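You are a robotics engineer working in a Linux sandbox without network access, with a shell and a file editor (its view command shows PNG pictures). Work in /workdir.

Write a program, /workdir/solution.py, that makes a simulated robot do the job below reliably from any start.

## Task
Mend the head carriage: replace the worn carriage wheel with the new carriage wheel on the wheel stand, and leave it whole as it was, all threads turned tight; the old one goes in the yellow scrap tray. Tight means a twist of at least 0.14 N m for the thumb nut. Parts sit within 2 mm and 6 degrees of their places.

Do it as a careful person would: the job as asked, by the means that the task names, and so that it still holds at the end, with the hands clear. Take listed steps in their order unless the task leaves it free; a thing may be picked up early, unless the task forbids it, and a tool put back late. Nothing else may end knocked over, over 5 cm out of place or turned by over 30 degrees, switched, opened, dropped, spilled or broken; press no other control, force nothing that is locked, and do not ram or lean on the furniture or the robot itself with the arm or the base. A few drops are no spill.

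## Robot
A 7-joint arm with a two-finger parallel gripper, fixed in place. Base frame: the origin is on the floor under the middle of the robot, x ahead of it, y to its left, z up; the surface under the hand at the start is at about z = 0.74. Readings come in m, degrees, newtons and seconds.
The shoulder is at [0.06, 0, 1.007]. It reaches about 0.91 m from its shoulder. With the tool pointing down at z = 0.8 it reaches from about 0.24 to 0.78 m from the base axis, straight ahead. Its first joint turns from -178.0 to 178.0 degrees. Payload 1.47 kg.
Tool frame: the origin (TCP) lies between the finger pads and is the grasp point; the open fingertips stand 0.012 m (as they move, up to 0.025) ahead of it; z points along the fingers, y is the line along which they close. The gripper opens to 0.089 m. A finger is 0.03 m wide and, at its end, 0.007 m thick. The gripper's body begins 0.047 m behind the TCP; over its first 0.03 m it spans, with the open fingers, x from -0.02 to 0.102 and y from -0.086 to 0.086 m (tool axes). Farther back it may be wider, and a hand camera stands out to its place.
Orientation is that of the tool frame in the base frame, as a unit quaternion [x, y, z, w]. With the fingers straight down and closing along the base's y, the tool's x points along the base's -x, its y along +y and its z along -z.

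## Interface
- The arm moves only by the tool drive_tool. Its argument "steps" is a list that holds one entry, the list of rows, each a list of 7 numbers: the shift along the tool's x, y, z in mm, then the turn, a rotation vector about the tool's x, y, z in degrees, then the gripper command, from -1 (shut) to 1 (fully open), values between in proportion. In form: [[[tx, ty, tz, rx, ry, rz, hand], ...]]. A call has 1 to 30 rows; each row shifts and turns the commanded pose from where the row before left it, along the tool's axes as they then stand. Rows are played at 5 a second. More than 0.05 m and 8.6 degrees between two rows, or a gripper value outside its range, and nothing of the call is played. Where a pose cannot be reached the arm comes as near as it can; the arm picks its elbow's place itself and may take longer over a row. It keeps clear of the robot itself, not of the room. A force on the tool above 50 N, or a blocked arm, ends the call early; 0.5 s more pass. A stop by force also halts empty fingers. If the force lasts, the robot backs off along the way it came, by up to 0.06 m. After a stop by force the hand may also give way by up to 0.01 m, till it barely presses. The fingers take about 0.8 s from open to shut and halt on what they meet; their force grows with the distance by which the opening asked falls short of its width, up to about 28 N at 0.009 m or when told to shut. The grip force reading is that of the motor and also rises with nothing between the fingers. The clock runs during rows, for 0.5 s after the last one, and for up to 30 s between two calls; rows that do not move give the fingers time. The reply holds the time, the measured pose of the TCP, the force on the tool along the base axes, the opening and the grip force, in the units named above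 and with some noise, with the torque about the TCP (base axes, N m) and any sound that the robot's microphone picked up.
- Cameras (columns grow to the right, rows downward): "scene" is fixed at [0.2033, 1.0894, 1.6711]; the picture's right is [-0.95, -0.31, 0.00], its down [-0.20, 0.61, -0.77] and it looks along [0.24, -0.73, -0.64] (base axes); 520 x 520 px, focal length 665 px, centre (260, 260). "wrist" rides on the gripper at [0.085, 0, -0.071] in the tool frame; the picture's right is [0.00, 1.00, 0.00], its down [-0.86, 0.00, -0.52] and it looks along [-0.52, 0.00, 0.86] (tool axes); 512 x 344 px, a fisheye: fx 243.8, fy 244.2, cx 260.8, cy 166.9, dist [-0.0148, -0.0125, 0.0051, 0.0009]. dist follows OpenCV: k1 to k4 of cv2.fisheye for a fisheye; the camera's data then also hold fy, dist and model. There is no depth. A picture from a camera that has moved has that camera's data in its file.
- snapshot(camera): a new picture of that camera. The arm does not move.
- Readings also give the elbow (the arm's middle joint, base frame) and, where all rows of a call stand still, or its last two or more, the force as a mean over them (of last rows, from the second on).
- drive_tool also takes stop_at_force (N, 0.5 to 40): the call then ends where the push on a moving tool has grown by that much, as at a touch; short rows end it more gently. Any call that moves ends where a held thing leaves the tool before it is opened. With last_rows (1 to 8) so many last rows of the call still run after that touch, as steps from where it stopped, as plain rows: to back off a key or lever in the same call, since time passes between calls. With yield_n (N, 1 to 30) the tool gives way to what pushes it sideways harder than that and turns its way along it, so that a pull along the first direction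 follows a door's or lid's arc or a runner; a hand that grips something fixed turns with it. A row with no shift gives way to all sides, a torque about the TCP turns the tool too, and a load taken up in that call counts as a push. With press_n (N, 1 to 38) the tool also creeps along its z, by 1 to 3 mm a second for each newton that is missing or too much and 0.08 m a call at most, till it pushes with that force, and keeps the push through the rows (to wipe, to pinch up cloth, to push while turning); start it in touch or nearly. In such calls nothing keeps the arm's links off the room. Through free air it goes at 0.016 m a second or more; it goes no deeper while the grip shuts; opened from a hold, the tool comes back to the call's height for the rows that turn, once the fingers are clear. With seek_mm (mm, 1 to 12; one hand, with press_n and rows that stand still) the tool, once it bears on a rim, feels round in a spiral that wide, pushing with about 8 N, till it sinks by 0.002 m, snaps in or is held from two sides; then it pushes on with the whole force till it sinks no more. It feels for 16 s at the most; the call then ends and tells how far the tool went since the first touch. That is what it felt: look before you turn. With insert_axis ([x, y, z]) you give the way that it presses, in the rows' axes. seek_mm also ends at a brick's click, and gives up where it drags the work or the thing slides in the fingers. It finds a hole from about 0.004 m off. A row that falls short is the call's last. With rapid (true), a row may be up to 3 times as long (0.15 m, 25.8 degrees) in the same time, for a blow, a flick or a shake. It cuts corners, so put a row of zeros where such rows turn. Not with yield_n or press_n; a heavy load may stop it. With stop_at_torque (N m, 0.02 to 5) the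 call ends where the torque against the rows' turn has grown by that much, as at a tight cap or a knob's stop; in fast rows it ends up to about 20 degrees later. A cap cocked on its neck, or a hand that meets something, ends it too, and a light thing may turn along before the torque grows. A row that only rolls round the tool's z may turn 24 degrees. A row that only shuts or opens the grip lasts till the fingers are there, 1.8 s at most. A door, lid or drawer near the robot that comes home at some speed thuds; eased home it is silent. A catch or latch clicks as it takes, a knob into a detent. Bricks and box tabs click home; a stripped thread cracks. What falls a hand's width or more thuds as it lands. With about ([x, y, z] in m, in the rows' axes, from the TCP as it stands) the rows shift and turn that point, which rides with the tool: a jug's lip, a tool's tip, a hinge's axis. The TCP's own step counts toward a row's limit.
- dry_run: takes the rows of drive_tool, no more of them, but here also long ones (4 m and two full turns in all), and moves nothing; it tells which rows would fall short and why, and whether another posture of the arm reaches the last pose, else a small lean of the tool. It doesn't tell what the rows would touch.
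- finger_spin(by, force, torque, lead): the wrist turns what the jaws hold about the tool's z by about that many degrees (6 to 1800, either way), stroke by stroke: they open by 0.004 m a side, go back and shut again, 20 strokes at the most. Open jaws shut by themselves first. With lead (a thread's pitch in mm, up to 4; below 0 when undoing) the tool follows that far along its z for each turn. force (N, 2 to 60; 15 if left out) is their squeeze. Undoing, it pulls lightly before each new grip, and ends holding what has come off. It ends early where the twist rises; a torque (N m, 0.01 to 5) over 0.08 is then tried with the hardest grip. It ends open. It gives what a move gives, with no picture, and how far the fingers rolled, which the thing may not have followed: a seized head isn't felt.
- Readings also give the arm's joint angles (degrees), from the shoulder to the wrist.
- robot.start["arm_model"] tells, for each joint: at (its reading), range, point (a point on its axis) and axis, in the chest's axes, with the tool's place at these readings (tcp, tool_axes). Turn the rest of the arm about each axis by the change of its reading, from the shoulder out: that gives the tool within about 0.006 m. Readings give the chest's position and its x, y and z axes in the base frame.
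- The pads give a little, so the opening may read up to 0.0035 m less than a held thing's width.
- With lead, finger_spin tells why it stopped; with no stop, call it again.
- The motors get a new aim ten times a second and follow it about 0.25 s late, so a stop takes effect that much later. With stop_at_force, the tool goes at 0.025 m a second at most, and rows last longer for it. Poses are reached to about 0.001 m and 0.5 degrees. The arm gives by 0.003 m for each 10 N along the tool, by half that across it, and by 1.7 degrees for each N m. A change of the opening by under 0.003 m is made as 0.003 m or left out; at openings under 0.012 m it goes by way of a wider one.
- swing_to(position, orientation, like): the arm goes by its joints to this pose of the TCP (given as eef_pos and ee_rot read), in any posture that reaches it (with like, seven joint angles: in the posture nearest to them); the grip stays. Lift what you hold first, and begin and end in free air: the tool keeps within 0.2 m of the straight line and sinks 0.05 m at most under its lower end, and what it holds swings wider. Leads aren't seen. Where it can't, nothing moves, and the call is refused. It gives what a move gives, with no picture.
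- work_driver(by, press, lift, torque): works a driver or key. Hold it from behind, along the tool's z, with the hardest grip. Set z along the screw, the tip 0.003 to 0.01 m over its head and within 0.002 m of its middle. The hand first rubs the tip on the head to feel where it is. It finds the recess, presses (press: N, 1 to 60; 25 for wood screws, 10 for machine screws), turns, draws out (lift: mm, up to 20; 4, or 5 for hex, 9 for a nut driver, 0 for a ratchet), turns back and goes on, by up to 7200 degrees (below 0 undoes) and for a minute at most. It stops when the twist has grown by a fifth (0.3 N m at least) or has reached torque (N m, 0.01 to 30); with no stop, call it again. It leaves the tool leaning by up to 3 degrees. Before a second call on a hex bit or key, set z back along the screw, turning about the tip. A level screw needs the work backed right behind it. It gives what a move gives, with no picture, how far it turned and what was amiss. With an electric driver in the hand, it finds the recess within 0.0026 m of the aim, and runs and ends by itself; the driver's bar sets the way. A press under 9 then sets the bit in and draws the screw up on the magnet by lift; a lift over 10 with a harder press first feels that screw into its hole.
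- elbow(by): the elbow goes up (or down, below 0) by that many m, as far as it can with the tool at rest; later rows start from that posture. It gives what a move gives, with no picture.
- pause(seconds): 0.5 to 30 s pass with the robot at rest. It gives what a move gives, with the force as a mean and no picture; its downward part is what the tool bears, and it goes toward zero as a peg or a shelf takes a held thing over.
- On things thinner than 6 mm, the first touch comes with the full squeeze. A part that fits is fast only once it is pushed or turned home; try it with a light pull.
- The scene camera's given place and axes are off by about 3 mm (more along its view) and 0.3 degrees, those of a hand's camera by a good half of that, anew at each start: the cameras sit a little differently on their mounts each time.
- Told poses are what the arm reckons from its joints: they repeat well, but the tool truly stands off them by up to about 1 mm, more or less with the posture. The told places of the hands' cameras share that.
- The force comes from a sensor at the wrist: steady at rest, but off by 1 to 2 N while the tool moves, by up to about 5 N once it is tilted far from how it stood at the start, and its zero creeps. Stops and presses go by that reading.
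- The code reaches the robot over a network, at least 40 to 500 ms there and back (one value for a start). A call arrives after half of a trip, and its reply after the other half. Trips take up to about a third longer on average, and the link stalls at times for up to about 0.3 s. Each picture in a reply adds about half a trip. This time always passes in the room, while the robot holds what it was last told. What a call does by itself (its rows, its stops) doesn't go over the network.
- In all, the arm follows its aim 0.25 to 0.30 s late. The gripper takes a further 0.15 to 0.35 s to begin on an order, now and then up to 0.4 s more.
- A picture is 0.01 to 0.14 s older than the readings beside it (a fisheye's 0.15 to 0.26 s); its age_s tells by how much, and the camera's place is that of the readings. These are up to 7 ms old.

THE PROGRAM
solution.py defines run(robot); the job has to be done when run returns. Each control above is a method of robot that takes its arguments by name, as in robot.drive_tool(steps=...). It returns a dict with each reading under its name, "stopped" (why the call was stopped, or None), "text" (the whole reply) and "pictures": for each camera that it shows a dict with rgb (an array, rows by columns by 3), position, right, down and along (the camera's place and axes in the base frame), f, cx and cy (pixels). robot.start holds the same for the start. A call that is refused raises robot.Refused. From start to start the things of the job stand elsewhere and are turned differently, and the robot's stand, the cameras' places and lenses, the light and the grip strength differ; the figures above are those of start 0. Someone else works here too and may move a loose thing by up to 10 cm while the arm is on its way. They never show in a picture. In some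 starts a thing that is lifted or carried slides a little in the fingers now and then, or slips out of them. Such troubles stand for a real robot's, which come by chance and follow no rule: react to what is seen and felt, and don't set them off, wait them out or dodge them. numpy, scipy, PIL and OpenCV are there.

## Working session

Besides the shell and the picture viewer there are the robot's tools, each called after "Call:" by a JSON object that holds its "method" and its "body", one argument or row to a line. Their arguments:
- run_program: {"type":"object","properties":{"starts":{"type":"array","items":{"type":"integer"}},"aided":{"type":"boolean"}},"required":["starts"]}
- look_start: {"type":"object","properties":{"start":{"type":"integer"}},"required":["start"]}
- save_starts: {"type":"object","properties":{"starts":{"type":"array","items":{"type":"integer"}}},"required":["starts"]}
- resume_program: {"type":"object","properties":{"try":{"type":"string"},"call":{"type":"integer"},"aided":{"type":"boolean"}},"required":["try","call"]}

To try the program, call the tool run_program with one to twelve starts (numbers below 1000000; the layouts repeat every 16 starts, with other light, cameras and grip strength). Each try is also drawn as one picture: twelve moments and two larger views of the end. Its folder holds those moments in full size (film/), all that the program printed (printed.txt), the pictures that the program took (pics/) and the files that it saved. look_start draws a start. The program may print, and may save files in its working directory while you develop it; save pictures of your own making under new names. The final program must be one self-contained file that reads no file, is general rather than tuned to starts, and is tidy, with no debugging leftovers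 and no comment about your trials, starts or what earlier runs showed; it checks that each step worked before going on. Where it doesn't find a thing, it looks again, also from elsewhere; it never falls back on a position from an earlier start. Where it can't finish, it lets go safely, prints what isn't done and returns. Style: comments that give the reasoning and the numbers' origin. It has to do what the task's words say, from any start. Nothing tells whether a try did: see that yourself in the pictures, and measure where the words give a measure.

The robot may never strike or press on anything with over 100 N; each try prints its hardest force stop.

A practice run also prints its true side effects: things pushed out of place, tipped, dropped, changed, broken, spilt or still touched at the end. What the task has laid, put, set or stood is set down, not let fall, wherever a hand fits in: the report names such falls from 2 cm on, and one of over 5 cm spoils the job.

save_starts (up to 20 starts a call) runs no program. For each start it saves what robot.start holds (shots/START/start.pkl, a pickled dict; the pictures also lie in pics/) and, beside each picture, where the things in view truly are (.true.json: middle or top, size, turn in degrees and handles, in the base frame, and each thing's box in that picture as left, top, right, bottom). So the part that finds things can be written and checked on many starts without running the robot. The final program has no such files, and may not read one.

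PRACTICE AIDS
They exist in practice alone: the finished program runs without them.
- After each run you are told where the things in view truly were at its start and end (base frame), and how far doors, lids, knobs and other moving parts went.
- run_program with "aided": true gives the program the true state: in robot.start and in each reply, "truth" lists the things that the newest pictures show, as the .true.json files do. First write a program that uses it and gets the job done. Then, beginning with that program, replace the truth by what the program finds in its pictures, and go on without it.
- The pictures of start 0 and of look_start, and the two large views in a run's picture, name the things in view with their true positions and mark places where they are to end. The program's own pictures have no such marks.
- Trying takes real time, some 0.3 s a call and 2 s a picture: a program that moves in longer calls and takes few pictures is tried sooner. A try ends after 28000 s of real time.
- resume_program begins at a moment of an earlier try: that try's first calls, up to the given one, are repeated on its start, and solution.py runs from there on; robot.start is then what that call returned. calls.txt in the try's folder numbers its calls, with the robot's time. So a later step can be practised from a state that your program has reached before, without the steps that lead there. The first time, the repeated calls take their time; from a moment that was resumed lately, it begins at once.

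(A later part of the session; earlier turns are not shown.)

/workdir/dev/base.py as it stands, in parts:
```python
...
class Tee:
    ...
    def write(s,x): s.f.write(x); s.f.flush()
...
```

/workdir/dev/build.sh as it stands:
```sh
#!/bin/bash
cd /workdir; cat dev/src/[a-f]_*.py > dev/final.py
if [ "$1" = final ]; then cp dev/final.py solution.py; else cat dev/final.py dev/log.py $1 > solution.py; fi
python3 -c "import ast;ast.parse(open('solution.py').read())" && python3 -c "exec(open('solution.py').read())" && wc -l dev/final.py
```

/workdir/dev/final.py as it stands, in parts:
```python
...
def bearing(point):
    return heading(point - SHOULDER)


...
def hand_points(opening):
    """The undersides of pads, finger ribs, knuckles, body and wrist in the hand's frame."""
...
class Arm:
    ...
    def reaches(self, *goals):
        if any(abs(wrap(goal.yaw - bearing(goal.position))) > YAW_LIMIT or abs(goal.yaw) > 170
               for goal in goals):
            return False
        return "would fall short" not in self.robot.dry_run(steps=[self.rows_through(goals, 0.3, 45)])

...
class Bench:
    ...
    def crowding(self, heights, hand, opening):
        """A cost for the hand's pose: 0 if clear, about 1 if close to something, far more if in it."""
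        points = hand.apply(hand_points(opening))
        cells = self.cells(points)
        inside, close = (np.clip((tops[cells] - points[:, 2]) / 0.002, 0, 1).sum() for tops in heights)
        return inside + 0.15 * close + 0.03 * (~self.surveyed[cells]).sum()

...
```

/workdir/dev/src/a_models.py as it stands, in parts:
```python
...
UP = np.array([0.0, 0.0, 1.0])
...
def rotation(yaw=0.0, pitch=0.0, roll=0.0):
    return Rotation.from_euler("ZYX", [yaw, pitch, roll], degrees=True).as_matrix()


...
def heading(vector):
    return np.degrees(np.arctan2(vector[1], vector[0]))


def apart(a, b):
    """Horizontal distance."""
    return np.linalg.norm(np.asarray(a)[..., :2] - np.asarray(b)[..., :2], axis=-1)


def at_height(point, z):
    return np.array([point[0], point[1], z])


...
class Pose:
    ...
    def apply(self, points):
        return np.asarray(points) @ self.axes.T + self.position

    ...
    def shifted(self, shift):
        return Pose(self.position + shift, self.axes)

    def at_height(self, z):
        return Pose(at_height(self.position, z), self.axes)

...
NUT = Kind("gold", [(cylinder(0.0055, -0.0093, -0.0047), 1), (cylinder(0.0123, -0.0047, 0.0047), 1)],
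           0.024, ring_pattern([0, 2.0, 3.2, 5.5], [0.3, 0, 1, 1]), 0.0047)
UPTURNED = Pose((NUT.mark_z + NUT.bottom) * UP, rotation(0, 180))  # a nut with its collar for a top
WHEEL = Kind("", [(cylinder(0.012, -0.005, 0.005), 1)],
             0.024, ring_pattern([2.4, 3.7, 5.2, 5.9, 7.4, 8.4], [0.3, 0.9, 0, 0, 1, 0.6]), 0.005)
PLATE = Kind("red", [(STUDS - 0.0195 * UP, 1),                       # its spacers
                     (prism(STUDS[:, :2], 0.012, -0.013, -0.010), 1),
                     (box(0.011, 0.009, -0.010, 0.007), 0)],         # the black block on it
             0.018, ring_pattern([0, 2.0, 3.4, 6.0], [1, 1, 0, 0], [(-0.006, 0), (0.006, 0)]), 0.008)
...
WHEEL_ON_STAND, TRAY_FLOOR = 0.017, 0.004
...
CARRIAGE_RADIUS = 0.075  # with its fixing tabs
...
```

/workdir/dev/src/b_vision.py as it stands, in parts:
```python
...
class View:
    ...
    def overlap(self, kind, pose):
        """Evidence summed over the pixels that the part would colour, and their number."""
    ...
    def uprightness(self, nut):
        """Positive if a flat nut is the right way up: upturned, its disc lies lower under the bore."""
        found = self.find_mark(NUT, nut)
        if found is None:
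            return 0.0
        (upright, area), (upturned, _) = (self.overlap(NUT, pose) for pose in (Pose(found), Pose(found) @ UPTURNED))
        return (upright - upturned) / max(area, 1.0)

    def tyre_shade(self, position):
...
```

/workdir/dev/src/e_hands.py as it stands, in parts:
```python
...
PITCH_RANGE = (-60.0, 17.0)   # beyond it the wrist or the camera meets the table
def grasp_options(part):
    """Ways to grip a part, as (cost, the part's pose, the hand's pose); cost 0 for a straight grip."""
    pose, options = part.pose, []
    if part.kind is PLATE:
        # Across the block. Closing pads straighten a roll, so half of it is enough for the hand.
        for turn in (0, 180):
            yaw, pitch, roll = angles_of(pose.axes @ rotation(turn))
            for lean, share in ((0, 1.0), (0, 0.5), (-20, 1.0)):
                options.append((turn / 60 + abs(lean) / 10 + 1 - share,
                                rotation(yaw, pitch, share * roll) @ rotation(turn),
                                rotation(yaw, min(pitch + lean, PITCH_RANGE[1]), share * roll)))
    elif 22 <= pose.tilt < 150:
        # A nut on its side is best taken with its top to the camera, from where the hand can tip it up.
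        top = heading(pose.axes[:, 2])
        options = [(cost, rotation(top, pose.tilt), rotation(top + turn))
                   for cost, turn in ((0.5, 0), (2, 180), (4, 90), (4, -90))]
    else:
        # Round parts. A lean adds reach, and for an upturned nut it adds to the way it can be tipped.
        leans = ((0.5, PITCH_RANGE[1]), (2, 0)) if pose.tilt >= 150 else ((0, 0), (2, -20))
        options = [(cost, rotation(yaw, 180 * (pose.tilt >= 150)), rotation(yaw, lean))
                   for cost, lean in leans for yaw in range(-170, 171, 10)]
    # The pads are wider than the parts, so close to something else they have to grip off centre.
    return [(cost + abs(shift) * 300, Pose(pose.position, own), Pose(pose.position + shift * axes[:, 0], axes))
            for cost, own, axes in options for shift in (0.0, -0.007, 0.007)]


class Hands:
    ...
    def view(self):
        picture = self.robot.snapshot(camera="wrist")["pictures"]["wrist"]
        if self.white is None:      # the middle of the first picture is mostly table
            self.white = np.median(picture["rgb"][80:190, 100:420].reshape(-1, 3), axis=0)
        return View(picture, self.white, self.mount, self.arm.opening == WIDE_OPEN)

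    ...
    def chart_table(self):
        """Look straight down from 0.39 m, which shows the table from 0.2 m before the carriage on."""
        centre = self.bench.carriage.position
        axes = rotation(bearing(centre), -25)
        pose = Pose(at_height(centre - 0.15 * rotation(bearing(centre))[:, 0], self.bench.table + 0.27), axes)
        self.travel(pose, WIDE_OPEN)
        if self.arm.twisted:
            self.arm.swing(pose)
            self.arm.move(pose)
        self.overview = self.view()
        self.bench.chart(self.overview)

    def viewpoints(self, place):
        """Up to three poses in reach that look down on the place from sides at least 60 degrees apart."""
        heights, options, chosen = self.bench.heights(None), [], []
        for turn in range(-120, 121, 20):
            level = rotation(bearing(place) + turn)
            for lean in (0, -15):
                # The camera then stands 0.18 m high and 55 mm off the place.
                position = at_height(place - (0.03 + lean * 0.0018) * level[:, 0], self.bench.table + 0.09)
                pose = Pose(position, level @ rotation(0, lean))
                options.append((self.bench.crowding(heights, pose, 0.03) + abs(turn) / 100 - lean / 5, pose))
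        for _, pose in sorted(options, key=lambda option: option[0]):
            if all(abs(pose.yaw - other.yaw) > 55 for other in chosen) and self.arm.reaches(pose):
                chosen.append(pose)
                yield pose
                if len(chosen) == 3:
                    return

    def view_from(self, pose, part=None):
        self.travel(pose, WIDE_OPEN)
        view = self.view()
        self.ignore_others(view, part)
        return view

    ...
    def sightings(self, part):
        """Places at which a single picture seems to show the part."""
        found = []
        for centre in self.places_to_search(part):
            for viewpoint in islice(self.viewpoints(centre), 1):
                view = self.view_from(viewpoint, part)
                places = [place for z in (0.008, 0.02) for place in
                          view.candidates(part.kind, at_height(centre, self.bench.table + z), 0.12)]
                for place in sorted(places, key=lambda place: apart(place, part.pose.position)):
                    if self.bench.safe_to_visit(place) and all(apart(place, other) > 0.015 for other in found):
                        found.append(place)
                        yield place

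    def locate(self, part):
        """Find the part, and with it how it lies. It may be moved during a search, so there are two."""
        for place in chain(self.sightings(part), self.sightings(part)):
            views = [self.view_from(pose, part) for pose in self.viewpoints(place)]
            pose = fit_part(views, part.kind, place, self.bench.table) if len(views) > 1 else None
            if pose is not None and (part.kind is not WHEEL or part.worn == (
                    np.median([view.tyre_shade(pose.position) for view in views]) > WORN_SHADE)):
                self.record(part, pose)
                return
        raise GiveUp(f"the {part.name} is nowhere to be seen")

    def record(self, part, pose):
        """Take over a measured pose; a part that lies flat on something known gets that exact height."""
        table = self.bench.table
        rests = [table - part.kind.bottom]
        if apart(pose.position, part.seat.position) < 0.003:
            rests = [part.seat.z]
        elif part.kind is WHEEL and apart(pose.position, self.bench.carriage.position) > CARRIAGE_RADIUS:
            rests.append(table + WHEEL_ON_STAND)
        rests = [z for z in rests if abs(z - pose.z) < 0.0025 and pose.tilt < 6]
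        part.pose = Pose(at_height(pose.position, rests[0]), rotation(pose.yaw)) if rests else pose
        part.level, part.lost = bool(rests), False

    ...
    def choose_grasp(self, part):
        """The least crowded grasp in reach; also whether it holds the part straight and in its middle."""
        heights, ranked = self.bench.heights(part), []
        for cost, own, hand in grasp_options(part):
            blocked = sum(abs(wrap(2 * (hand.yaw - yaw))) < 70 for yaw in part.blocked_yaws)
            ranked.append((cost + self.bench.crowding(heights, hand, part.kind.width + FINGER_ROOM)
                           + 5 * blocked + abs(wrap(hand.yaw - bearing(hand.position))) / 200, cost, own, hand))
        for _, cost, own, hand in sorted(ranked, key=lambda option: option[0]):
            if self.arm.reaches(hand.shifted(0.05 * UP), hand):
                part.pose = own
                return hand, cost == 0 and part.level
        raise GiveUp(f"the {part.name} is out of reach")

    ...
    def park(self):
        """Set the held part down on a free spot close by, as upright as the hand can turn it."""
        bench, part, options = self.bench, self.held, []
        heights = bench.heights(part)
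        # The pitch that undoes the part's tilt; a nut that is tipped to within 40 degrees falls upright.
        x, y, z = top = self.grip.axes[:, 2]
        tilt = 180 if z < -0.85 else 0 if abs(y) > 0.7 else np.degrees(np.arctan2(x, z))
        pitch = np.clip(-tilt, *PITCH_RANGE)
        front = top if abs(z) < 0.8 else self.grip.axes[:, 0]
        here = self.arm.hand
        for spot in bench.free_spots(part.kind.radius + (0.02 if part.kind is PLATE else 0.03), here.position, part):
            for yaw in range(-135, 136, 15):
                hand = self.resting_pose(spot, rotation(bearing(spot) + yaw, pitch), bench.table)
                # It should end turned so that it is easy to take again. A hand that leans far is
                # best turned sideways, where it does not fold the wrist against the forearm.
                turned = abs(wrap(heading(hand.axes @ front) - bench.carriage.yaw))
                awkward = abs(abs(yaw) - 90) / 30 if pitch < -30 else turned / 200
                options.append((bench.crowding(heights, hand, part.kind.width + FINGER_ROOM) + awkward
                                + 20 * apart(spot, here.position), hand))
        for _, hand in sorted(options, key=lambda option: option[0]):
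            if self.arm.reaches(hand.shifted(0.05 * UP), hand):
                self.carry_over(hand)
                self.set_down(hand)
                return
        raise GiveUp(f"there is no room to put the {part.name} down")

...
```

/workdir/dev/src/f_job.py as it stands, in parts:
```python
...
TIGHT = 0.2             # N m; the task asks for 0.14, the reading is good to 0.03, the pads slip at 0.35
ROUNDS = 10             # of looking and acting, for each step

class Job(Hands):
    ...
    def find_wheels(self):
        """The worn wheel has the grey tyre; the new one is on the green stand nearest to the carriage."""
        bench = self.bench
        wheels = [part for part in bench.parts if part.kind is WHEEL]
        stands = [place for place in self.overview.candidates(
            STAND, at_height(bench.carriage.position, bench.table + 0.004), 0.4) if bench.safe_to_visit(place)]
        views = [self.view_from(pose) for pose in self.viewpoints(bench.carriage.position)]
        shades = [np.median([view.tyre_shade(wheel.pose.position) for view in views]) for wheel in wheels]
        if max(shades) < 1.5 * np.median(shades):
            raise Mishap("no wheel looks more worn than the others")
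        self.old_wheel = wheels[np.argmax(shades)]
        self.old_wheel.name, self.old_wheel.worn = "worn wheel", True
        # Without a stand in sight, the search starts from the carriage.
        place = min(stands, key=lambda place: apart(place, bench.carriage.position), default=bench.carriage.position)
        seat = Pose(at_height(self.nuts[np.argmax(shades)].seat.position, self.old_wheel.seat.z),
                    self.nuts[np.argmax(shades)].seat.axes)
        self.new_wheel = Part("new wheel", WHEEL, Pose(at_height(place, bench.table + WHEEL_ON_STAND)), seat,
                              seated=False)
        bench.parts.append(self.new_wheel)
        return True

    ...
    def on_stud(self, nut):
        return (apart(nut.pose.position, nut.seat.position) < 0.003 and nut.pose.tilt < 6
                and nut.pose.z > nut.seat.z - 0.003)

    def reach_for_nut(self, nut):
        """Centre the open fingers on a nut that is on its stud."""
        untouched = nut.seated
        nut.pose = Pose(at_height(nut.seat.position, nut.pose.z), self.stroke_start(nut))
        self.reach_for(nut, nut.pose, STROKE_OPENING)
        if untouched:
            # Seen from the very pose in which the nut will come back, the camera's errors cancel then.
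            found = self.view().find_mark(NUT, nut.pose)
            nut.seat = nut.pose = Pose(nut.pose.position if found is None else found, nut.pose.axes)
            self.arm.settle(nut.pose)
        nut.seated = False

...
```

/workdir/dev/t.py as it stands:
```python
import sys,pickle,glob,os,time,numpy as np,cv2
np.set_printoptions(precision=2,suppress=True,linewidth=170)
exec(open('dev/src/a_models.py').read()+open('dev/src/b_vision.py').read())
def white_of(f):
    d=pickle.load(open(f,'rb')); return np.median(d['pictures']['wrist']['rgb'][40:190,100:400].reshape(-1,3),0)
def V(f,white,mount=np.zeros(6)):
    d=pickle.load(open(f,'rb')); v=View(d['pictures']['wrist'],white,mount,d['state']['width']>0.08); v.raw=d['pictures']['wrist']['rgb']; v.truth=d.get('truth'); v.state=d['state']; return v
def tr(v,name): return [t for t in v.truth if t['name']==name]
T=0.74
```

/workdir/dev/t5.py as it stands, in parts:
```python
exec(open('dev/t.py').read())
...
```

```bash
cd /workdir; python3 - <<'EOF'
def sub(p,pairs):
    s=open(p).read()
    for a,b in pairs:
        assert s.count(a)==1,(s.count(a),a)
        s=s.replace(a,b)
    open(p,'w').write(s)
open('dev/sub.py','w').write('''def sub(p,*pairs):
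    p='/workdir/dev/src/'+p; s=open(p).read()
    for a,b in pairs:
        assert s.count(a)==1,(s.count(a),a)
        s=s.replace(a,b)
    open(p,'w').write(s)
''')
exec(open('dev/sub.py').read())
sub('b_vision.py',('''        (upright, area), (upturned, _) = (self.overlap(NUT, pose) for pose in (Pose(found), Pose(found) @ UPTURNED))
        return (upright - upturned) / max(area, 1.0)
''','''        return self.overlap(NUT, Pose(found))[0] - self.overlap(NUT, Pose(found) @ UPTURNED)[0]
'''))
sub('e_hands.py',
('''        top = heading(pose.axes[:, 2])
        options = [(cost, rotation(top, pose.tilt), rotation(top + turn))
                   for cost, turn in ((0.5, 0), (2, 180), (4, 90), (4, -90))]
''','''        top = heading(pose.axes[:, 2])
        options = [(cost, rotation(top, pose.tilt), rotation(top + turn, lean)) for cost, turn, lean in (
            (0.5, 0, PITCH_RANGE[1] * (pose.tilt > 60)), (1, 0, 0), (2, 180, 0), (4, 90, 0), (4, -90, 0))]
'''),
('''    def viewpoints(self, place):
        """Up to three poses in reach that look down on the place from sides at least 60 degrees apart."""
        heights, options, chosen = self.bench.heights(None), [], []
        for turn in range(-120, 121, 20):
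            level = rotation(bearing(place) + turn)
            for lean in (0, -15):
                # The camera then stands 0.18 m high and 55 mm off the place.
                position = at_height(place - (0.03 + lean * 0.0018) * level[:, 0], self.bench.table + 0.09)
                pose = Pose(position, level @ rotation(0, lean))
                options.append((self.bench.crowding(heights, pose, 0.03) + abs(turn) / 100 - lean / 5, pose))
        for _, pose in sorted(options, key=lambda option: option[0]):
            if all(abs(pose.yaw - other.yaw) > 55 for other in chosen) and self.arm.reaches(pose):
''','''    def viewpoints(self, place, kind):
        """Up to three poses in reach that look down on the place from well different sides.

        The camera stands 0.18 m high and 85 mm off the place; for a wheel only 55 mm, as a stud
        would hide its mark from a more slanting view.
        """
        heights, options, chosen = self.bench.heights(None), [], []
        for turn in range(-120, 121, 20):
            level = rotation(bearing(place) + turn)
            for lean in (0, -15):
                short = 0.03 * (kind is WHEEL) + 0.0018 * lean
                pose = Pose(at_height(place - short * level[:, 0], self.bench.table + 0.09), level @ rotation(0, lean))
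                options.append((self.bench.crowding(heights, pose, 0.03) + abs(turn) / 100 - lean / 5, pose))
        for _, pose in sorted(options, key=lambda option: option[0]):
            if all(abs(pose.yaw - other.yaw) > 75 for other in chosen) and self.arm.reaches(pose):
'''),
("islice(self.viewpoints(centre), 1)","islice(self.viewpoints(centre, part.kind), 1)"),
('''        for place in chain(self.sightings(part), self.sightings(part)):
            views = [self.view_from(pose, part) for pose in self.viewpoints(place)]
''','''        if self.arm.twisted:
            self.chart_table()
        for place in chain(self.sightings(part), self.sightings(part)):
            views = [self.view_from(pose, part) for pose in self.viewpoints(place, part.kind)]
'''),
('''        table = self.bench.table
        rests = [table - part.kind.bottom]
        if apart(pose.position, part.seat.position) < 0.003:
            rests = [part.seat.z]
        elif part.kind is WHEEL and apart(pose.position, self.bench.carriage.position) > CARRIAGE_RADIUS:
            rests.append(table + WHEEL_ON_STAND)
        rests = [z for z in rests if abs(z - pose.z) < 0.0025 and pose.tilt < 6]
''','''        table, rests = self.bench.table, []
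        if apart(pose.position, part.seat.position) < 0.003:
            rests = [part.seat.z]
        elif apart(pose.position, self.bench.carriage.position) > CARRIAGE_RADIUS:
            rests = [table - part.kind.bottom] + [table + WHEEL_ON_STAND] * (part.kind is WHEEL)
        # The pictures give the height to about 4 mm and the tilt to about 5 degrees.
        rests = [z for z in rests if abs(z - pose.z) < 0.0055 and pose.tilt < 8]
'''),
('''        for cost, own, hand in grasp_options(part):
''','''        for cost, own, hand in grasp_options(part):
            lowest = hand.apply(hand_points(part.kind.width))[:, 2].min()
            hand = hand.shifted(max(self.bench.table + 0.001 - lowest, 0.0) * UP)
'''),
('''                awkward = abs(abs(yaw) - 90) / 30 if pitch < -30 else turned / 200
''','''                awkward = abs(abs(yaw) - 90) / 30 + abs(hand.yaw - here.yaw) / 200 if pitch < -30 else turned / 200
'''))
sub('f_job.py',
("for pose in self.viewpoints(place)]","for pose in self.viewpoints(place, PLATE)]"),
("self.viewpoints(bench.carriage.position)]","self.viewpoints(bench.carriage.position, WHEEL)]"),
("and nut.pose.z > nut.seat.z - 0.003)","and nut.pose.z > nut.seat.z - 0.008)"),
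("ROUNDS = 10 ","ROUNDS = 14 "))
EOF
dev/build.sh; python3 dev/t5.py | cut -c1-220
```

```text
1351 dev/final.py
015_start5/side1 true [0.56 0.26 0.75] 89.0 90 [0.735, 0.77] | (array([-2.77,  0.1 , -0.26]), 'tilt 85 yaw 106', array([-1.  ,  0.01,  0.09])) 1.8s
015_start5/flip1 true [0.55 0.25 0.75] 136.0 180 [0.74, 0.754] | (array([-0.36,  0.45, -4.31]), 'tilt 180 yaw 180', array([ 0.,  0., -1.])) 1.9s
015_start5/side2 true [0.56 0.26 0.75] 90.0 90 [0.735, 0.77] | (array([ 1.8 , -0.95, -0.27]), 'tilt 96 yaw 100', array([ 0.99, -0.01, -0.1 ])) 1.7s
015_start5/back true [0.55 0.26 0.75] 44.0 0 [0.74, 0.754] | (array([-0.05, -0.56,  2.07]), 'tilt 0 yaw 0', array([0., 0., 1.])) 2.2s
015_start5/oncar true [0.69 0.04 0.75] 20.0 35 [0.739, 0.77] | (array([-1.49,  0.18,  1.27]), 'tilt 41 yaw 137', array([-0.56,  0.34,  0.76])) 1.7s
015_start5/wflat true [0.56 0.26 0.74] -90.0 0 [0.74, 0.75] | (array([ 0. , -0.2, -1. ]), 'tilt 0 yaw 0', array([0., 0., 1.])) 1.3s
015_start5/wside true [0.58 0.26 0.74] -96.0 0 [0.74, 0.75] | (array([ 0.4, -1. ,  0. ]), 'tilt 0 yaw 0', array([0., 0., 1.])) 1.4s
015_start5/pflat true [0.57 0.07 0.75] -90.0 0 [0.74, 0.767] | (array([ 7.31, -0.63,  5.61]), 'tilt 0 yaw 0', array([-0.  , -0.01,  1.  ])) 2.7s
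015_start5/paskew true [0.7  0.09 0.77] -69.0 25 [0.74, 0.809] | (array([10.33, -1.55, 11.08]), 'tilt 32 yaw -101', array([-0.19, -0.49,  0.85])) 3.3s
016_start2/side1 true [0.61 0.15 0.75] 90.0 90 [0.736, 0.769] | (array([-3.52, -0.77,  0.81]), 'tilt 85 yaw 113', array([-1.  ,  0.02,  0.09])) 1.6s
016_start2/flip1 true [0.6  0.16 0.75] 127.0 180 [0.74, 0.754] | (array([-0.19, -0.48, -2.3 ]), 'tilt 180 yaw 180', array([ 0.,  0., -1.])) 1.8s
016_start2/side2 true [0.61 0.16 0.75] 90.0 90 [0.735, 0.769] | (array([ 1.16, -0.86, -0.02]), 'tilt 96 yaw -143', array([ 0.99, -0.  , -0.1 ])) 1.6s
016_start2/back true [0.6  0.16 0.75] 37.0 0 [0.74, 0.754] | (array([ 0.3 , -0.38,  3.33]), 'tilt 0 yaw 0', array([0., 0., 1.])) 1.8s
016_start2/oncar true [0.65 0.05 0.75] -15.0 0 [0.74, 0.754] | (array([ 0.2 , -0.3 ,  3.55]), 'tilt 0 yaw 0', array([0., 0., 1.])) 1.8s
016_start2/wflat true [0.6  0.16 0.74] -90.0 0 [0.74, 0.75] | (array([-0.8, -1. ,  0. ]), 'tilt 0 yaw 0', array([0., 0., 1.])) 1.2s
016_start2/wside true [0.6  0.14 0.74] -88.0 0 [0.74, 0.75] | (array([-0.4, -0.2,  1. ]), 'tilt 0 yaw 0', array([0., 0., 1.])) 1.2s
016_start2/pflat true [ 0.62 -0.03  0.75] -90.0 0 [0.74, 0.767] | (array([ 7.36, -0.17,  5.64]), 'tilt 0 yaw -0', array([ 0., -0.,  1.])) 2.5s
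016_start2/paskew true [ 0.75 -0.01  0.77] -66.0 36 [0.727, 0.811] | (array([ 6.52, -2.33,  5.35]), 'tilt 39 yaw 15', array([-0.04, -0.62,  0.78])) 3.1s
012_start4/los true [0.64 0.11 0.75] 49.0 0 [0.74, 0.754] | (array([ 0.5 , -0.89,  1.67]), 'tilt 0 yaw 0', array([0., 0., 1.])) 2.3s
012_start7/los true [0.65 0.2  0.75] -64.0 0 [0.744, 0.754] | (array([-0.8,  1. , -1. ]), 'tilt 0 yaw 0', array([0., 0., 1.])) 1.3s
```

```bash
cd /workdir; python3 - <<'EOF'
exec(open('dev/sub.py').read())
sub('f_job.py',('''        untouched = nut.seated
        nut.pose = Pose(''','''        untouched = nut.level = nut.seated  # else its height, and so what the last look shows, is unsure
        nut.pose = Pose('''))
EOF
dev/build.sh
```

```text
1351 dev/final.py
```

Call:
{"method": "run_program", "body": {
  "starts": [0,8,15,4,7,13],
  "aided": true
}}

```text
start 0: the program ran to its end; ended at 1574 s after 574 calls; force stops 0; side effects: none; picture: runs/018_start0/film.png
truly, at the start (base frame, m): carriage wheel middle [0.566, 0.166, 0.759], turned -90.0 degrees; carriage wheel middle [0.403, -0.022, 0.757], turned -59.0 degrees; front plate middle [0.536, 0.138, 0.778], turned -90.0 degrees; thumb nut middle [0.566, 0.166, 0.78], turned -90.0 degrees; thumb nut middle [0.566, 0.11, 0.78], turned -90.0 degrees; thumb nut middle [0.505, 0.138, 0.78], turned -90.0 degrees; worn carriage wheel middle [0.505, 0.138, 0.759], turned -90.0 degrees; yellow scrap tray top [0.545, 0.368, 0.744], turned -90.0 degrees; wheel stand middle [0.403, -0.022, 0.748], turned -59.0 degrees; scrap tray middle [0.545, 0.368, 0.752], turned -90.0 degrees
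truly, at the end (base frame, m): carriage wheel middle [0.566, 0.166, 0.759], turned -90.0 degrees; carriage wheel middle [0.506, 0.138, 0.759], turned -59.0 degrees; front plate middle [0.536, 0.138, 0.778], turned -90.0 degrees; thumb nut middle [0.566, 0.166, 0.781], turned -106.0 degrees; thumb nut middle [0.566, 0.11, 0.781], turned -84.0 degrees; thumb nut middle [0.505, 0.138, 0.781], turned -115.0 degrees; worn carriage wheel middle [0.545, 0.371, 0.749], turned -71.0 degrees; yellow scrap tray top [0.545, 0.368, 0.744], turned -90.0 degrees; scrap tray middle [0.545, 0.368, 0.752], turned -90.0 degrees; carriage leaflet middle [0.885, 0.215, 0.873], turned -97.0 degrees
Thumb nut 3 holds 0.23 N m.
Thumb nut 2 holds 0.21 N m.
Thumb nut 1 holds 0.21 N m.
The new wheel is in, the carriage is whole and tight, the worn wheel is in the tray.

start 8: the program ran to its end; ended at 747 s after 505 calls; force stops 0; side effects: none; picture: runs/018_start8/film.png
truly, at the start (base frame, m): carriage wheel middle [0.716, 0.016, 0.759], turned -90.0 degrees; carriage wheel middle [0.782, -0.16, 0.757], turned -105.0 degrees; front plate middle [0.686, -0.012, 0.778], turned -90.0 degrees; thumb nut middle [0.716, 0.016, 0.78], turned -90.0 degrees; thumb nut middle [0.716, -0.04, 0.78], turned -90.0 degrees; thumb nut middle [0.655, -0.012, 0.78], turned -90.0 degrees; worn carriage wheel middle [0.655, -0.012, 0.759], turned -90.0 degrees; yellow scrap tray top [0.695, 0.218, 0.744], turned -90.0 degrees; gold stepper driver middle [0.658, -0.295, 0.755], turned -90.0 degrees; blue stepper driver middle [0.658, -0.345, 0.755], turned -90.0 degrees; blue stepper driver middle [0.71, -0.295, 0.755], turned -90.0 degrees
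truly, at the end (base frame, m): carriage wheel middle [0.716, 0.016, 0.759], turned -90.0 degrees; carriage wheel middle [0.716, -0.04, 0.759], turned -90.0 degrees; carriage wheel middle [0.782, -0.16, 0.757], turned -105.0 degrees; front plate middle [0.547, 0.055, 0.753], turned -84.0 degrees; thumb nut middle [0.689, 0.097, 0.747], turned -177.0 degrees; thumb nut middle [0.693, -0.123, 0.747], turned -100.0 degrees; thumb nut middle [0.581, -0.031, 0.747], turned -143.0 degrees; worn carriage wheel middle [0.694, 0.222, 0.749], turned -71.0 degrees; yellow scrap tray top [0.695, 0.218, 0.744], turned -90.0 degrees; scrap tray middle [0.695, 0.218, 0.752], turned -90.0 degrees; wheel stand middle [0.782, -0.16, 0.748], turned -105.0 degrees; gold stepper driver middle [0.658, -0.295, 0.755], turned -90.0 degrees; blue stepper driver middle [0.71, -0.295, 0.755], turned -90.0 degrees; carriage leaflet middle [1.022, -0.056, 0.873], turned -97.0 degrees; antistatic mat middle [0.71, -0.32, 0.742], turned -90.0 degrees; blue stepper driver middle [0.658, -0.345, 0.755], turned -90.0 degrees
Stopped: the new wheel is nowhere to be seen. Not done: fit the new wheel; put the front plate back; screw thumb nut 3 tight; screw thumb nut 2 tight; screw thumb nut 1 tight; see that the worn wheel is still in the tray.

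start 15: the program ran to its end; ended at 955 s after 460 calls; force stops 0; side effects: none; picture: runs/018_start15/film.png
truly, at the start (base frame, m): carriage wheel middle [0.616, 0.166, 0.759], turned -90.0 degrees; carriage wheel middle [0.647, -0.045, 0.757], turned -128.0 degrees; front plate middle [0.586, 0.138, 0.778], turned -90.0 degrees; thumb nut middle [0.616, 0.166, 0.78], turned -90.0 degrees; thumb nut middle [0.616, 0.11, 0.78], turned -90.0 degrees; thumb nut middle [0.555, 0.138, 0.78], turned -90.0 degrees; worn carriage wheel middle [0.555, 0.138, 0.759], turned -90.0 degrees; yellow scrap tray top [0.607, 0.266, 0.744], turned -71.0 degrees; scrap tray middle [0.607, 0.266, 0.752], turned -71.0 degrees
truly, at the end (base frame, m): carriage wheel middle [0.616, 0.166, 0.759], turned -90.0 degrees; carriage wheel middle [0.616, 0.11, 0.759], turned -90.0 degrees; carriage wheel middle [0.556, 0.138, 0.759], turned -98.0 degrees; front plate middle [0.461, 0.043, 0.753], turned -84.0 degrees; thumb nut middle [0.692, 0.142, 0.747], turned 59.0 degrees; thumb nut middle [0.592, 0.029, 0.747], turned -80.0 degrees; thumb nut middle [0.484, 0.139, 0.747], turned -46.0 degrees; worn carriage wheel middle [0.608, 0.268, 0.749], turned -83.0 degrees; yellow scrap tray top [0.607, 0.266, 0.744], turned -71.0 degrees; scrap tray middle [0.607, 0.266, 0.752], turned -71.0 degrees; wheel stand middle [0.647, -0.045, 0.748], turned -128.0 degrees
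Stopped: the new wheel is nowhere to be seen. Not done: fit the new wheel; put the front plate back; screw thumb nut 3 tight; screw thumb nut 2 tight; screw thumb nut 1 tight; see that the worn wheel is still in the tray.

start 4: the program ran to its end; ended at 1008 s after 472 calls; force stops 0; side effects: none; picture: runs/018_start4/film.png
truly, at the start (base frame, m): carriage wheel middle [0.666, 0.01, 0.759], turned -90.0 degrees; carriage wheel middle [0.523, -0.087, 0.757], turned -115.0 degrees; front plate middle [0.636, 0.038, 0.778], turned -90.0 degrees; thumb nut middle [0.666, 0.066, 0.78], turned -90.0 degrees; thumb nut middle [0.666, 0.01, 0.78], turned -90.0 degrees; thumb nut middle [0.605, 0.038, 0.78], turned -90.0 degrees; worn carriage wheel middle [0.605, 0.038, 0.759], turned -90.0 degrees; yellow scrap tray top [0.645, 0.268, 0.744], turned -90.0 degrees; scrap tray middle [0.645, 0.268, 0.752], turned -90.0 degrees; wheel stand middle [0.523, -0.087, 0.748], turned -115.0 degrees
truly, at the end (base frame, m): carriage wheel middle [0.666, 0.066, 0.759], turned -90.0 degrees; carriage wheel middle [0.666, 0.009, 0.759], turned -91.0 degrees; carriage wheel middle [0.606, 0.038, 0.759], turned -105.0 degrees; front plate middle [0.521, 0.147, 0.753], turned -87.0 degrees; thumb nut middle [0.642, 0.148, 0.747], turned -177.0 degrees; thumb nut middle [0.64, -0.073, 0.747], turned -61.0 degrees; thumb nut middle [0.532, 0.021, 0.747], turned -143.0 degrees; worn carriage wheel middle [0.645, 0.272, 0.749], turned -65.0 degrees; yellow scrap tray top [0.645, 0.268, 0.744], turned -90.0 degrees; wheel stand middle [0.523, -0.087, 0.748], turned -115.0 degrees; scrap tray middle [0.645, 0.268, 0.752], turned -90.0 degrees
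Trying again: the new wheel has slid in the fingers.
Trying again: the part slipped out of the fingers.
Stopped: the new wheel is nowhere to be seen. Not done: fit the new wheel; put the front plate back; screw thumb nut 3 tight; screw thumb nut 2 tight; screw thumb nut 1 tight; see that the worn wheel is still in the tray.

start 7: the program ran to its end; ended at 1318 s after 680 calls; force stops 0; side effects: none; picture: runs/018_start7/film.png
truly, at the start (base frame, m): carriage wheel middle [0.716, 0.166, 0.759], turned -90.0 degrees; carriage wheel middle [0.628, -0.023, 0.757], turned -113.0 degrees; front plate middle [0.686, 0.138, 0.778], turned -90.0 degrees; thumb nut middle [0.716, 0.166, 0.78], turned -90.0 degrees; thumb nut middle [0.716, 0.11, 0.78], turned -90.0 degrees; thumb nut middle [0.655, 0.138, 0.78], turned -90.0 degrees; worn carriage wheel middle [0.655, 0.138, 0.759], turned -90.0 degrees; yellow scrap tray top [0.695, 0.368, 0.744], turned -90.0 degrees; wheel stand middle [0.628, -0.023, 0.748], turned -113.0 degrees; gold stepper driver middle [0.658, -0.145, 0.755], turned -90.0 degrees; blue stepper driver middle [0.658, -0.195, 0.755], turned -90.0 degrees
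truly, at the end (base frame, m): carriage wheel middle [0.716, 0.166, 0.759], turned -90.0 degrees; carriage wheel middle [0.716, 0.11, 0.759], turned -90.0 degrees; carriage wheel middle [0.628, -0.023, 0.757], turned -113.0 degrees; front plate middle [0.569, 0.244, 0.753], turned -95.0 degrees; thumb nut middle [0.687, 0.248, 0.747], turned -166.0 degrees; thumb nut middle [0.695, 0.026, 0.747], turned -70.0 degrees; thumb nut middle [0.58, 0.138, 0.747], turned -137.0 degrees; worn carriage wheel middle [0.578, 0.422, 0.745], turned 134.0 degrees; yellow scrap tray top [0.695, 0.368, 0.744], turned -90.0 degrees; scrap tray middle [0.695, 0.368, 0.752], turned -90.0 degrees; carriage leaflet middle [0.927, 0.226, 0.873], turned -76.0 degrees
Trying again: the arm did not get to where it was sent.
Trying again: the arm did not get to where it was sent.
Trying again: the arm did not get to where it was sent.
Trying again: the arm did not get to where it was sent.
Trying again: the arm did not get to where it was sent.
Trying again: the arm did not get to where it was sent.
Putting it down: the part slipped out of the fingers.
Trying again: the arm did not get to where it was sent.
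Trying again: the arm did not get to where it was sent.
Trying again: the arm did not get to where it was sent.
Trying again: the arm did not get to where it was sent.
Trying again: the arm did not get to where it was sent.
Trying again: the arm did not get to where it was sent.
Trying again: the arm did not get to where it was sent.
Trying again: the arm did not get to where it was sent.
Stopped: the arm did not get to where it was sent. Not done: put the worn wheel in the scrap tray; fit the new wheel; put the front plate back; screw thumb nut 3 tight; screw thumb nut 2 tight; screw thumb nut 1 tight; see that the worn wheel is still in the tray.

start 13: the program ran to its end; ended at 1100 s after 455 calls; force stops 0; side effects: none; picture: runs/018_start13/film.png
truly, at the start (base frame, m): carriage wheel middle [0.716, 0.066, 0.759], turned -90.0 degrees; carriage wheel middle [0.753, -0.1, 0.757], turned -108.0 degrees; front plate middle [0.686, 0.038, 0.778], turned -90.0 degrees; thumb nut middle [0.716, 0.066, 0.78], turned -90.0 degrees; thumb nut middle [0.716, 0.01, 0.78], turned -90.0 degrees; thumb nut middle [0.655, 0.038, 0.78], turned -90.0 degrees; worn carriage wheel middle [0.655, 0.038, 0.759], turned -90.0 degrees; yellow scrap tray top [0.695, 0.268, 0.744], turned -90.0 degrees; scrap tray middle [0.695, 0.268, 0.752], turned -90.0 degrees; wheel stand middle [0.753, -0.1, 0.748], turned -108.0 degrees; gold stepper driver middle [0.658, -0.245, 0.755], turned -90.0 degrees
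truly, at the end (base frame, m): carriage wheel middle [0.716, 0.066, 0.759], turned -90.0 degrees; carriage wheel middle [0.716, 0.01, 0.759], turned -90.0 degrees; carriage wheel middle [0.656, 0.038, 0.759], turned -46.0 degrees; front plate middle [0.546, 0.058, 0.753], turned -83.0 degrees; thumb nut middle [0.687, 0.148, 0.747], turned -169.0 degrees; thumb nut middle [0.68, -0.073, 0.747], turned -82.0 degrees; thumb nut middle [0.583, -0.027, 0.747], turned -47.0 degrees; worn carriage wheel middle [0.694, 0.273, 0.749], turned -67.0 degrees; yellow scrap tray top [0.695, 0.268, 0.744], turned -90.0 degrees; scrap tray middle [0.695, 0.268, 0.752], turned -90.0 degrees; wheel stand middle [0.753, -0.101, 0.748], turned -108.0 degrees
Trying again: the part slipped out of the fingers.
Stopped: the new wheel is nowhere to be seen. Not done: fit the new wheel; put the front plate back; screw thumb nut 3 tight; screw thumb nut 2 tight; screw thumb nut 1 tight; see that the worn wheel is still in the tray.
```

```bash
cd /workdir; grep -v '^      ' runs/018_start0/log.txt | grep -v '^> comes_off\|comes_off False\|^> choose\|^> locate\|^> seen_grip\|^> carry\|^> park\|^> nut_is' | cut -c1-170
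```

```text
> find_carriage
> sight_carriage
< sight_carriage [0.5434 0.137  0.7835] [0.4 0.  0. ] cpu 0.3
> chart_table
< chart_table tray [0.5456 0.3694 0.74  ] [-89.8   0.    0. ] cpu 0.4
< find_carriage [0.5431 0.1375 0.7841] [-0.1  0.   0. ] table 0.7406 mount [-0.6428  0.3692 -0.4525 -0.3002 -0.2108  0.0532] white [163. 154. 136.] cpu 2.1
> chart_table
< chart_table tray [0.545  0.3705 0.7406] [-90.3   0.    0. ] cpu 0.3
> take_off_nut 0
> reach_for_nut thumb nut
< reach_for_nut seat [0.5657 0.1102 0.7834] [-20.7   0.    0. ] cpu 0.1
> unscrew thumb nut
< comes_off True cpu 0.0
> set_down [0.5351 0.0295 0.7499] [3.6 0.  0. ]
< take_off_nut False cpu 0.7
> take_off_nut 0
< locate [0.5353 0.0307 0.7499] [0. 0. 0.] level True TRUE [0.536, 0.031, 0.747] yaw -67.0 tilt 0 cpu 1.9
< take_off_nut True cpu 1.9
> chart_table
< chart_table tray [0.5446 0.3703 0.7406] [-90.3   0.    0. ] cpu 0.4
> take_off_nut 1
> reach_for_nut thumb nut
< reach_for_nut seat [0.566  0.1653 0.7834] [80.5  0.   0. ] cpu 0.1
> unscrew thumb nut
< comes_off True cpu 0.0
> set_down [0.5371 0.2475 0.7499] [-2.6  0.   0. ]
< take_off_nut False cpu 0.6
> take_off_nut 1
< locate [0.5373 0.2478 0.7499] [0. 0. 0.] level True TRUE [0.537, 0.248, 0.747] yaw -168.0 tilt 0 cpu 2.3
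< take_off_nut True cpu 2.3
> chart_table
< chart_table tray [0.545  0.3703 0.7406] [-90.3   0.    0. ] cpu 0.5
> take_off_nut 2
> reach_for_nut thumb nut
< reach_for_nut seat [0.5055 0.1374 0.7834] [29.9  0.   0. ] cpu 0.1
> unscrew thumb nut
< comes_off True cpu 0.0
> set_down [0.4291 0.1375 0.7499] [5.4 0.  0. ]
< take_off_nut False cpu 0.6
> take_off_nut 2
< locate [0.4293 0.1383 0.7499] [0. 0. 0.] level True TRUE [0.429, 0.138, 0.747] yaw -129.0 tilt 0 cpu 2.2
< take_off_nut True cpu 2.2
> chart_table
< chart_table tray [0.5448 0.3707 0.7406] [-90.3   0.    0. ] cpu 0.4
> take_off_plate
> pick_up front plate
< choose_grasp [0.5431 0.1375 0.7841] [-0.1  0.   0. ] True cpu 0.0
< seen_grip [-0.0004  0.0008 -0.0003] [0. 0. 0.] cpu 0.0
< pick_up True cpu 0.1
> set_down [0.4296 0.2447 0.7604] [3.6 0.  0. ]
< take_off_plate False cpu 0.4
> take_off_plate
< locate [0.4284 0.2449 0.7601] [3.8 0.  0. ] level True TRUE [0.421, 0.245, 0.753] yaw -86.0 tilt 0 cpu 2.2
< take_off_plate True cpu 2.2
> chart_table
< chart_table tray [0.5451 0.3709 0.7406] [-90.3   0.    0. ] cpu 0.4
> find_wheels
< find_wheels True cpu 0.2
> chart_table
< chart_table tray [0.5445 0.3703 0.7406] [-90.   0.   0.] cpu 0.3
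> scrap_old_wheel
> pick_up worn wheel
< choose_grasp [0.5051 0.1376 0.7596] [20.  0.  0.] True cpu 0.1
< seen_grip [0.     0.0006 0.0009] [0. 0. 0.] cpu 0.0
< pick_up True cpu 0.1
> set_down [0.5449 0.3698 0.7487] [37.4  0.   0. ]
< scrap_old_wheel False cpu 0.6
> scrap_old_wheel
> chart_table
< chart_table tray [0.546  0.3717 0.7406] [-89.7   0.    0. ] cpu 0.4
< locate [0.546  0.371  0.7456] [0. 0. 0.] level True TRUE [0.545, 0.371, 0.749] yaw -71.0 tilt 0 cpu 2.0
< scrap_old_wheel True cpu 2.3
> chart_table
< chart_table tray [0.5449 0.3702 0.7406] [-90.2   0.    0. ] cpu 0.3
> put_on new wheel
< locate [ 0.4031 -0.0221  0.7576] [0. 0. 0.] level True TRUE [0.403, -0.022, 0.757] yaw -59.0 tilt 0 cpu 1.7
> pick_up new wheel
< choose_grasp [ 0.4031 -0.0221  0.7576] [30.  0.  0.] True cpu 0.1
< seen_grip [-0.0001  0.0005 -0.0004] [0. 0. 0.] cpu 0.0
< pick_up True cpu 0.2
> aim_at [0.5058 0.137  0.76  ] [29.9  0.   0. ]
< seen_grip [-0.0007  0.0002 -0.0004] [0. 0. 0.] cpu 0.0
< put_on False cpu 2.0
> put_on new wheel
< locate [0.5056 0.1378 0.7596] [0. 0. 0.] level True TRUE [0.506, 0.138, 0.759] yaw -59.0 tilt 0 cpu 1.6
< put_on True cpu 1.6
> chart_table
< chart_table tray [0.5446 0.3706 0.7406] [-90.4   0.    0. ] cpu 0.4
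> put_on front plate
< locate [0.4286 0.2447 0.7601] [3.6 0.  0. ] level True TRUE [0.421, 0.245, 0.753] yaw -86.0 tilt 0 cpu 1.6
> pick_up front plate
< choose_grasp [0.4286 0.2447 0.7601] [3.6 0.  0. ] True cpu 0.0
< seen_grip [-0.0003  0.0004 -0.0006] [0. 0. 0.] cpu 0.0
< pick_up True cpu 0.1
> aim_at [0.5437 0.1377 0.7847] [-0.1  0.   0. ]
< seen_grip [-0.0004  0.001  -0.0006] [0. 0. 0.] cpu 0.0
< put_on False cpu 1.8
> put_on front plate
< locate [0.543  0.1374 0.7841] [-0.2  0.   0. ] level True TRUE [0.536, 0.138, 0.778] yaw -90.0 tilt 0 cpu 2.7
< put_on True cpu 2.7
> chart_table
< chart_table tray [0.5449 0.3707 0.7406] [-90.7   0.    0. ] cpu 0.6
> put_on_nut 2
< locate [0.4295 0.1384 0.7499] [0. 0. 0.] level True TRUE [0.429, 0.138, 0.747] yaw -129.0 tilt 0 cpu 2.0
> pick_up thumb nut
< choose_grasp [0.4295 0.1384 0.7499] [20.  0.  0.] True cpu 0.1
< seen_grip [-0.0003  0.0004 -0.0002] [0. 0. 0.] cpu 0.0
< pick_up True cpu 0.2
> start_thread thumb nut
> aim_at [0.5059 0.1371 0.7891] [29.9  0.   0. ]
< seen_grip [-0.0001  0.0001 -0.0002] [0. 0. 0.] cpu 0.0
> screw_down thumb nut
< nut_is_down True cpu 0.0
< screw_down True cpu 0.1
> tighten
< tighten 0.22999999999999998 cpu 0.1
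< nut_is_down True cpu 0.0
## Thumb nut 3 holds 0.23 N m.
< put_on_nut True cpu 2.6
> chart_table
< chart_table tray [0.545  0.3707 0.7406] [-90.8   0.    0. ] cpu 0.4
> put_on_nut 1
< locate [0.5372 0.2479 0.7499] [0. 0. 0.] level True TRUE [0.537, 0.248, 0.747] yaw -168.0 tilt 0 cpu 2.0
> pick_up thumb nut
< choose_grasp [0.5372 0.2479 0.7499] [20.  0.  0.] True cpu 0.1
< seen_grip [ 0.0001  0.0006 -0.0012] [0. 0. 0.] cpu 0.0
< pick_up True cpu 0.2
> start_thread thumb nut
> aim_at [0.5666 0.1652 0.7901] [80.5  0.   0. ]
< seen_grip [ 0.0006  0.0002 -0.0012] [0. 0. 0.] cpu 0.0
> screw_down thumb nut
< nut_is_down True cpu 0.0
< screw_down True cpu 0.2
> tighten
< tighten 0.21 cpu 0.0
< nut_is_down True cpu 0.0
## Thumb nut 2 holds 0.21 N m.
< put_on_nut True cpu 2.6
> chart_table
< chart_table tray [0.5447 0.3702 0.7406] [-90.   0.   0.] cpu 0.4
> put_on_nut 0
< locate [0.5356 0.0309 0.7499] [0. 0. 0.] level True TRUE [0.536, 0.031, 0.747] yaw -67.0 tilt 0 cpu 1.7
> pick_up thumb nut
< choose_grasp [0.5356 0.0309 0.7499] [0. 0. 0.] True cpu 0.1
< seen_grip [-0.0004  0.0003  0.0002] [0. 0. 0.] cpu 0.0
< pick_up True cpu 0.2
> start_thread thumb nut
> aim_at [0.566  0.1098 0.7887] [-20.7   0.    0. ]
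< seen_grip [-0.0005  0.0004  0.0002] [0. 0. 0.] cpu 0.0
> screw_down thumb nut
< nut_is_down True cpu 0.0
< screw_down True cpu 0.2
> tighten
< tighten 0.21 cpu 0.1
< nut_is_down True cpu 0.0
## Thumb nut 1 holds 0.21 N m.
< put_on_nut True cpu 2.3
> chart_table
< chart_table tray [0.5449 0.37   0.7406] [-90.2   0.    0. ] cpu 0.4
> scrap_old_wheel
< locate [0.5456 0.3706 0.7456] [0. 0. 0.] level True TRUE [0.545, 0.371, 0.749] yaw -71.0 tilt 0 cpu 1.8
< scrap_old_wheel True cpu 2.4
## The new wheel is in, the carriage is whole and tight, the worn wheel is in the tray.
> withdraw
> free_hand
END t 1573.7 calls 574 snaps 106
```

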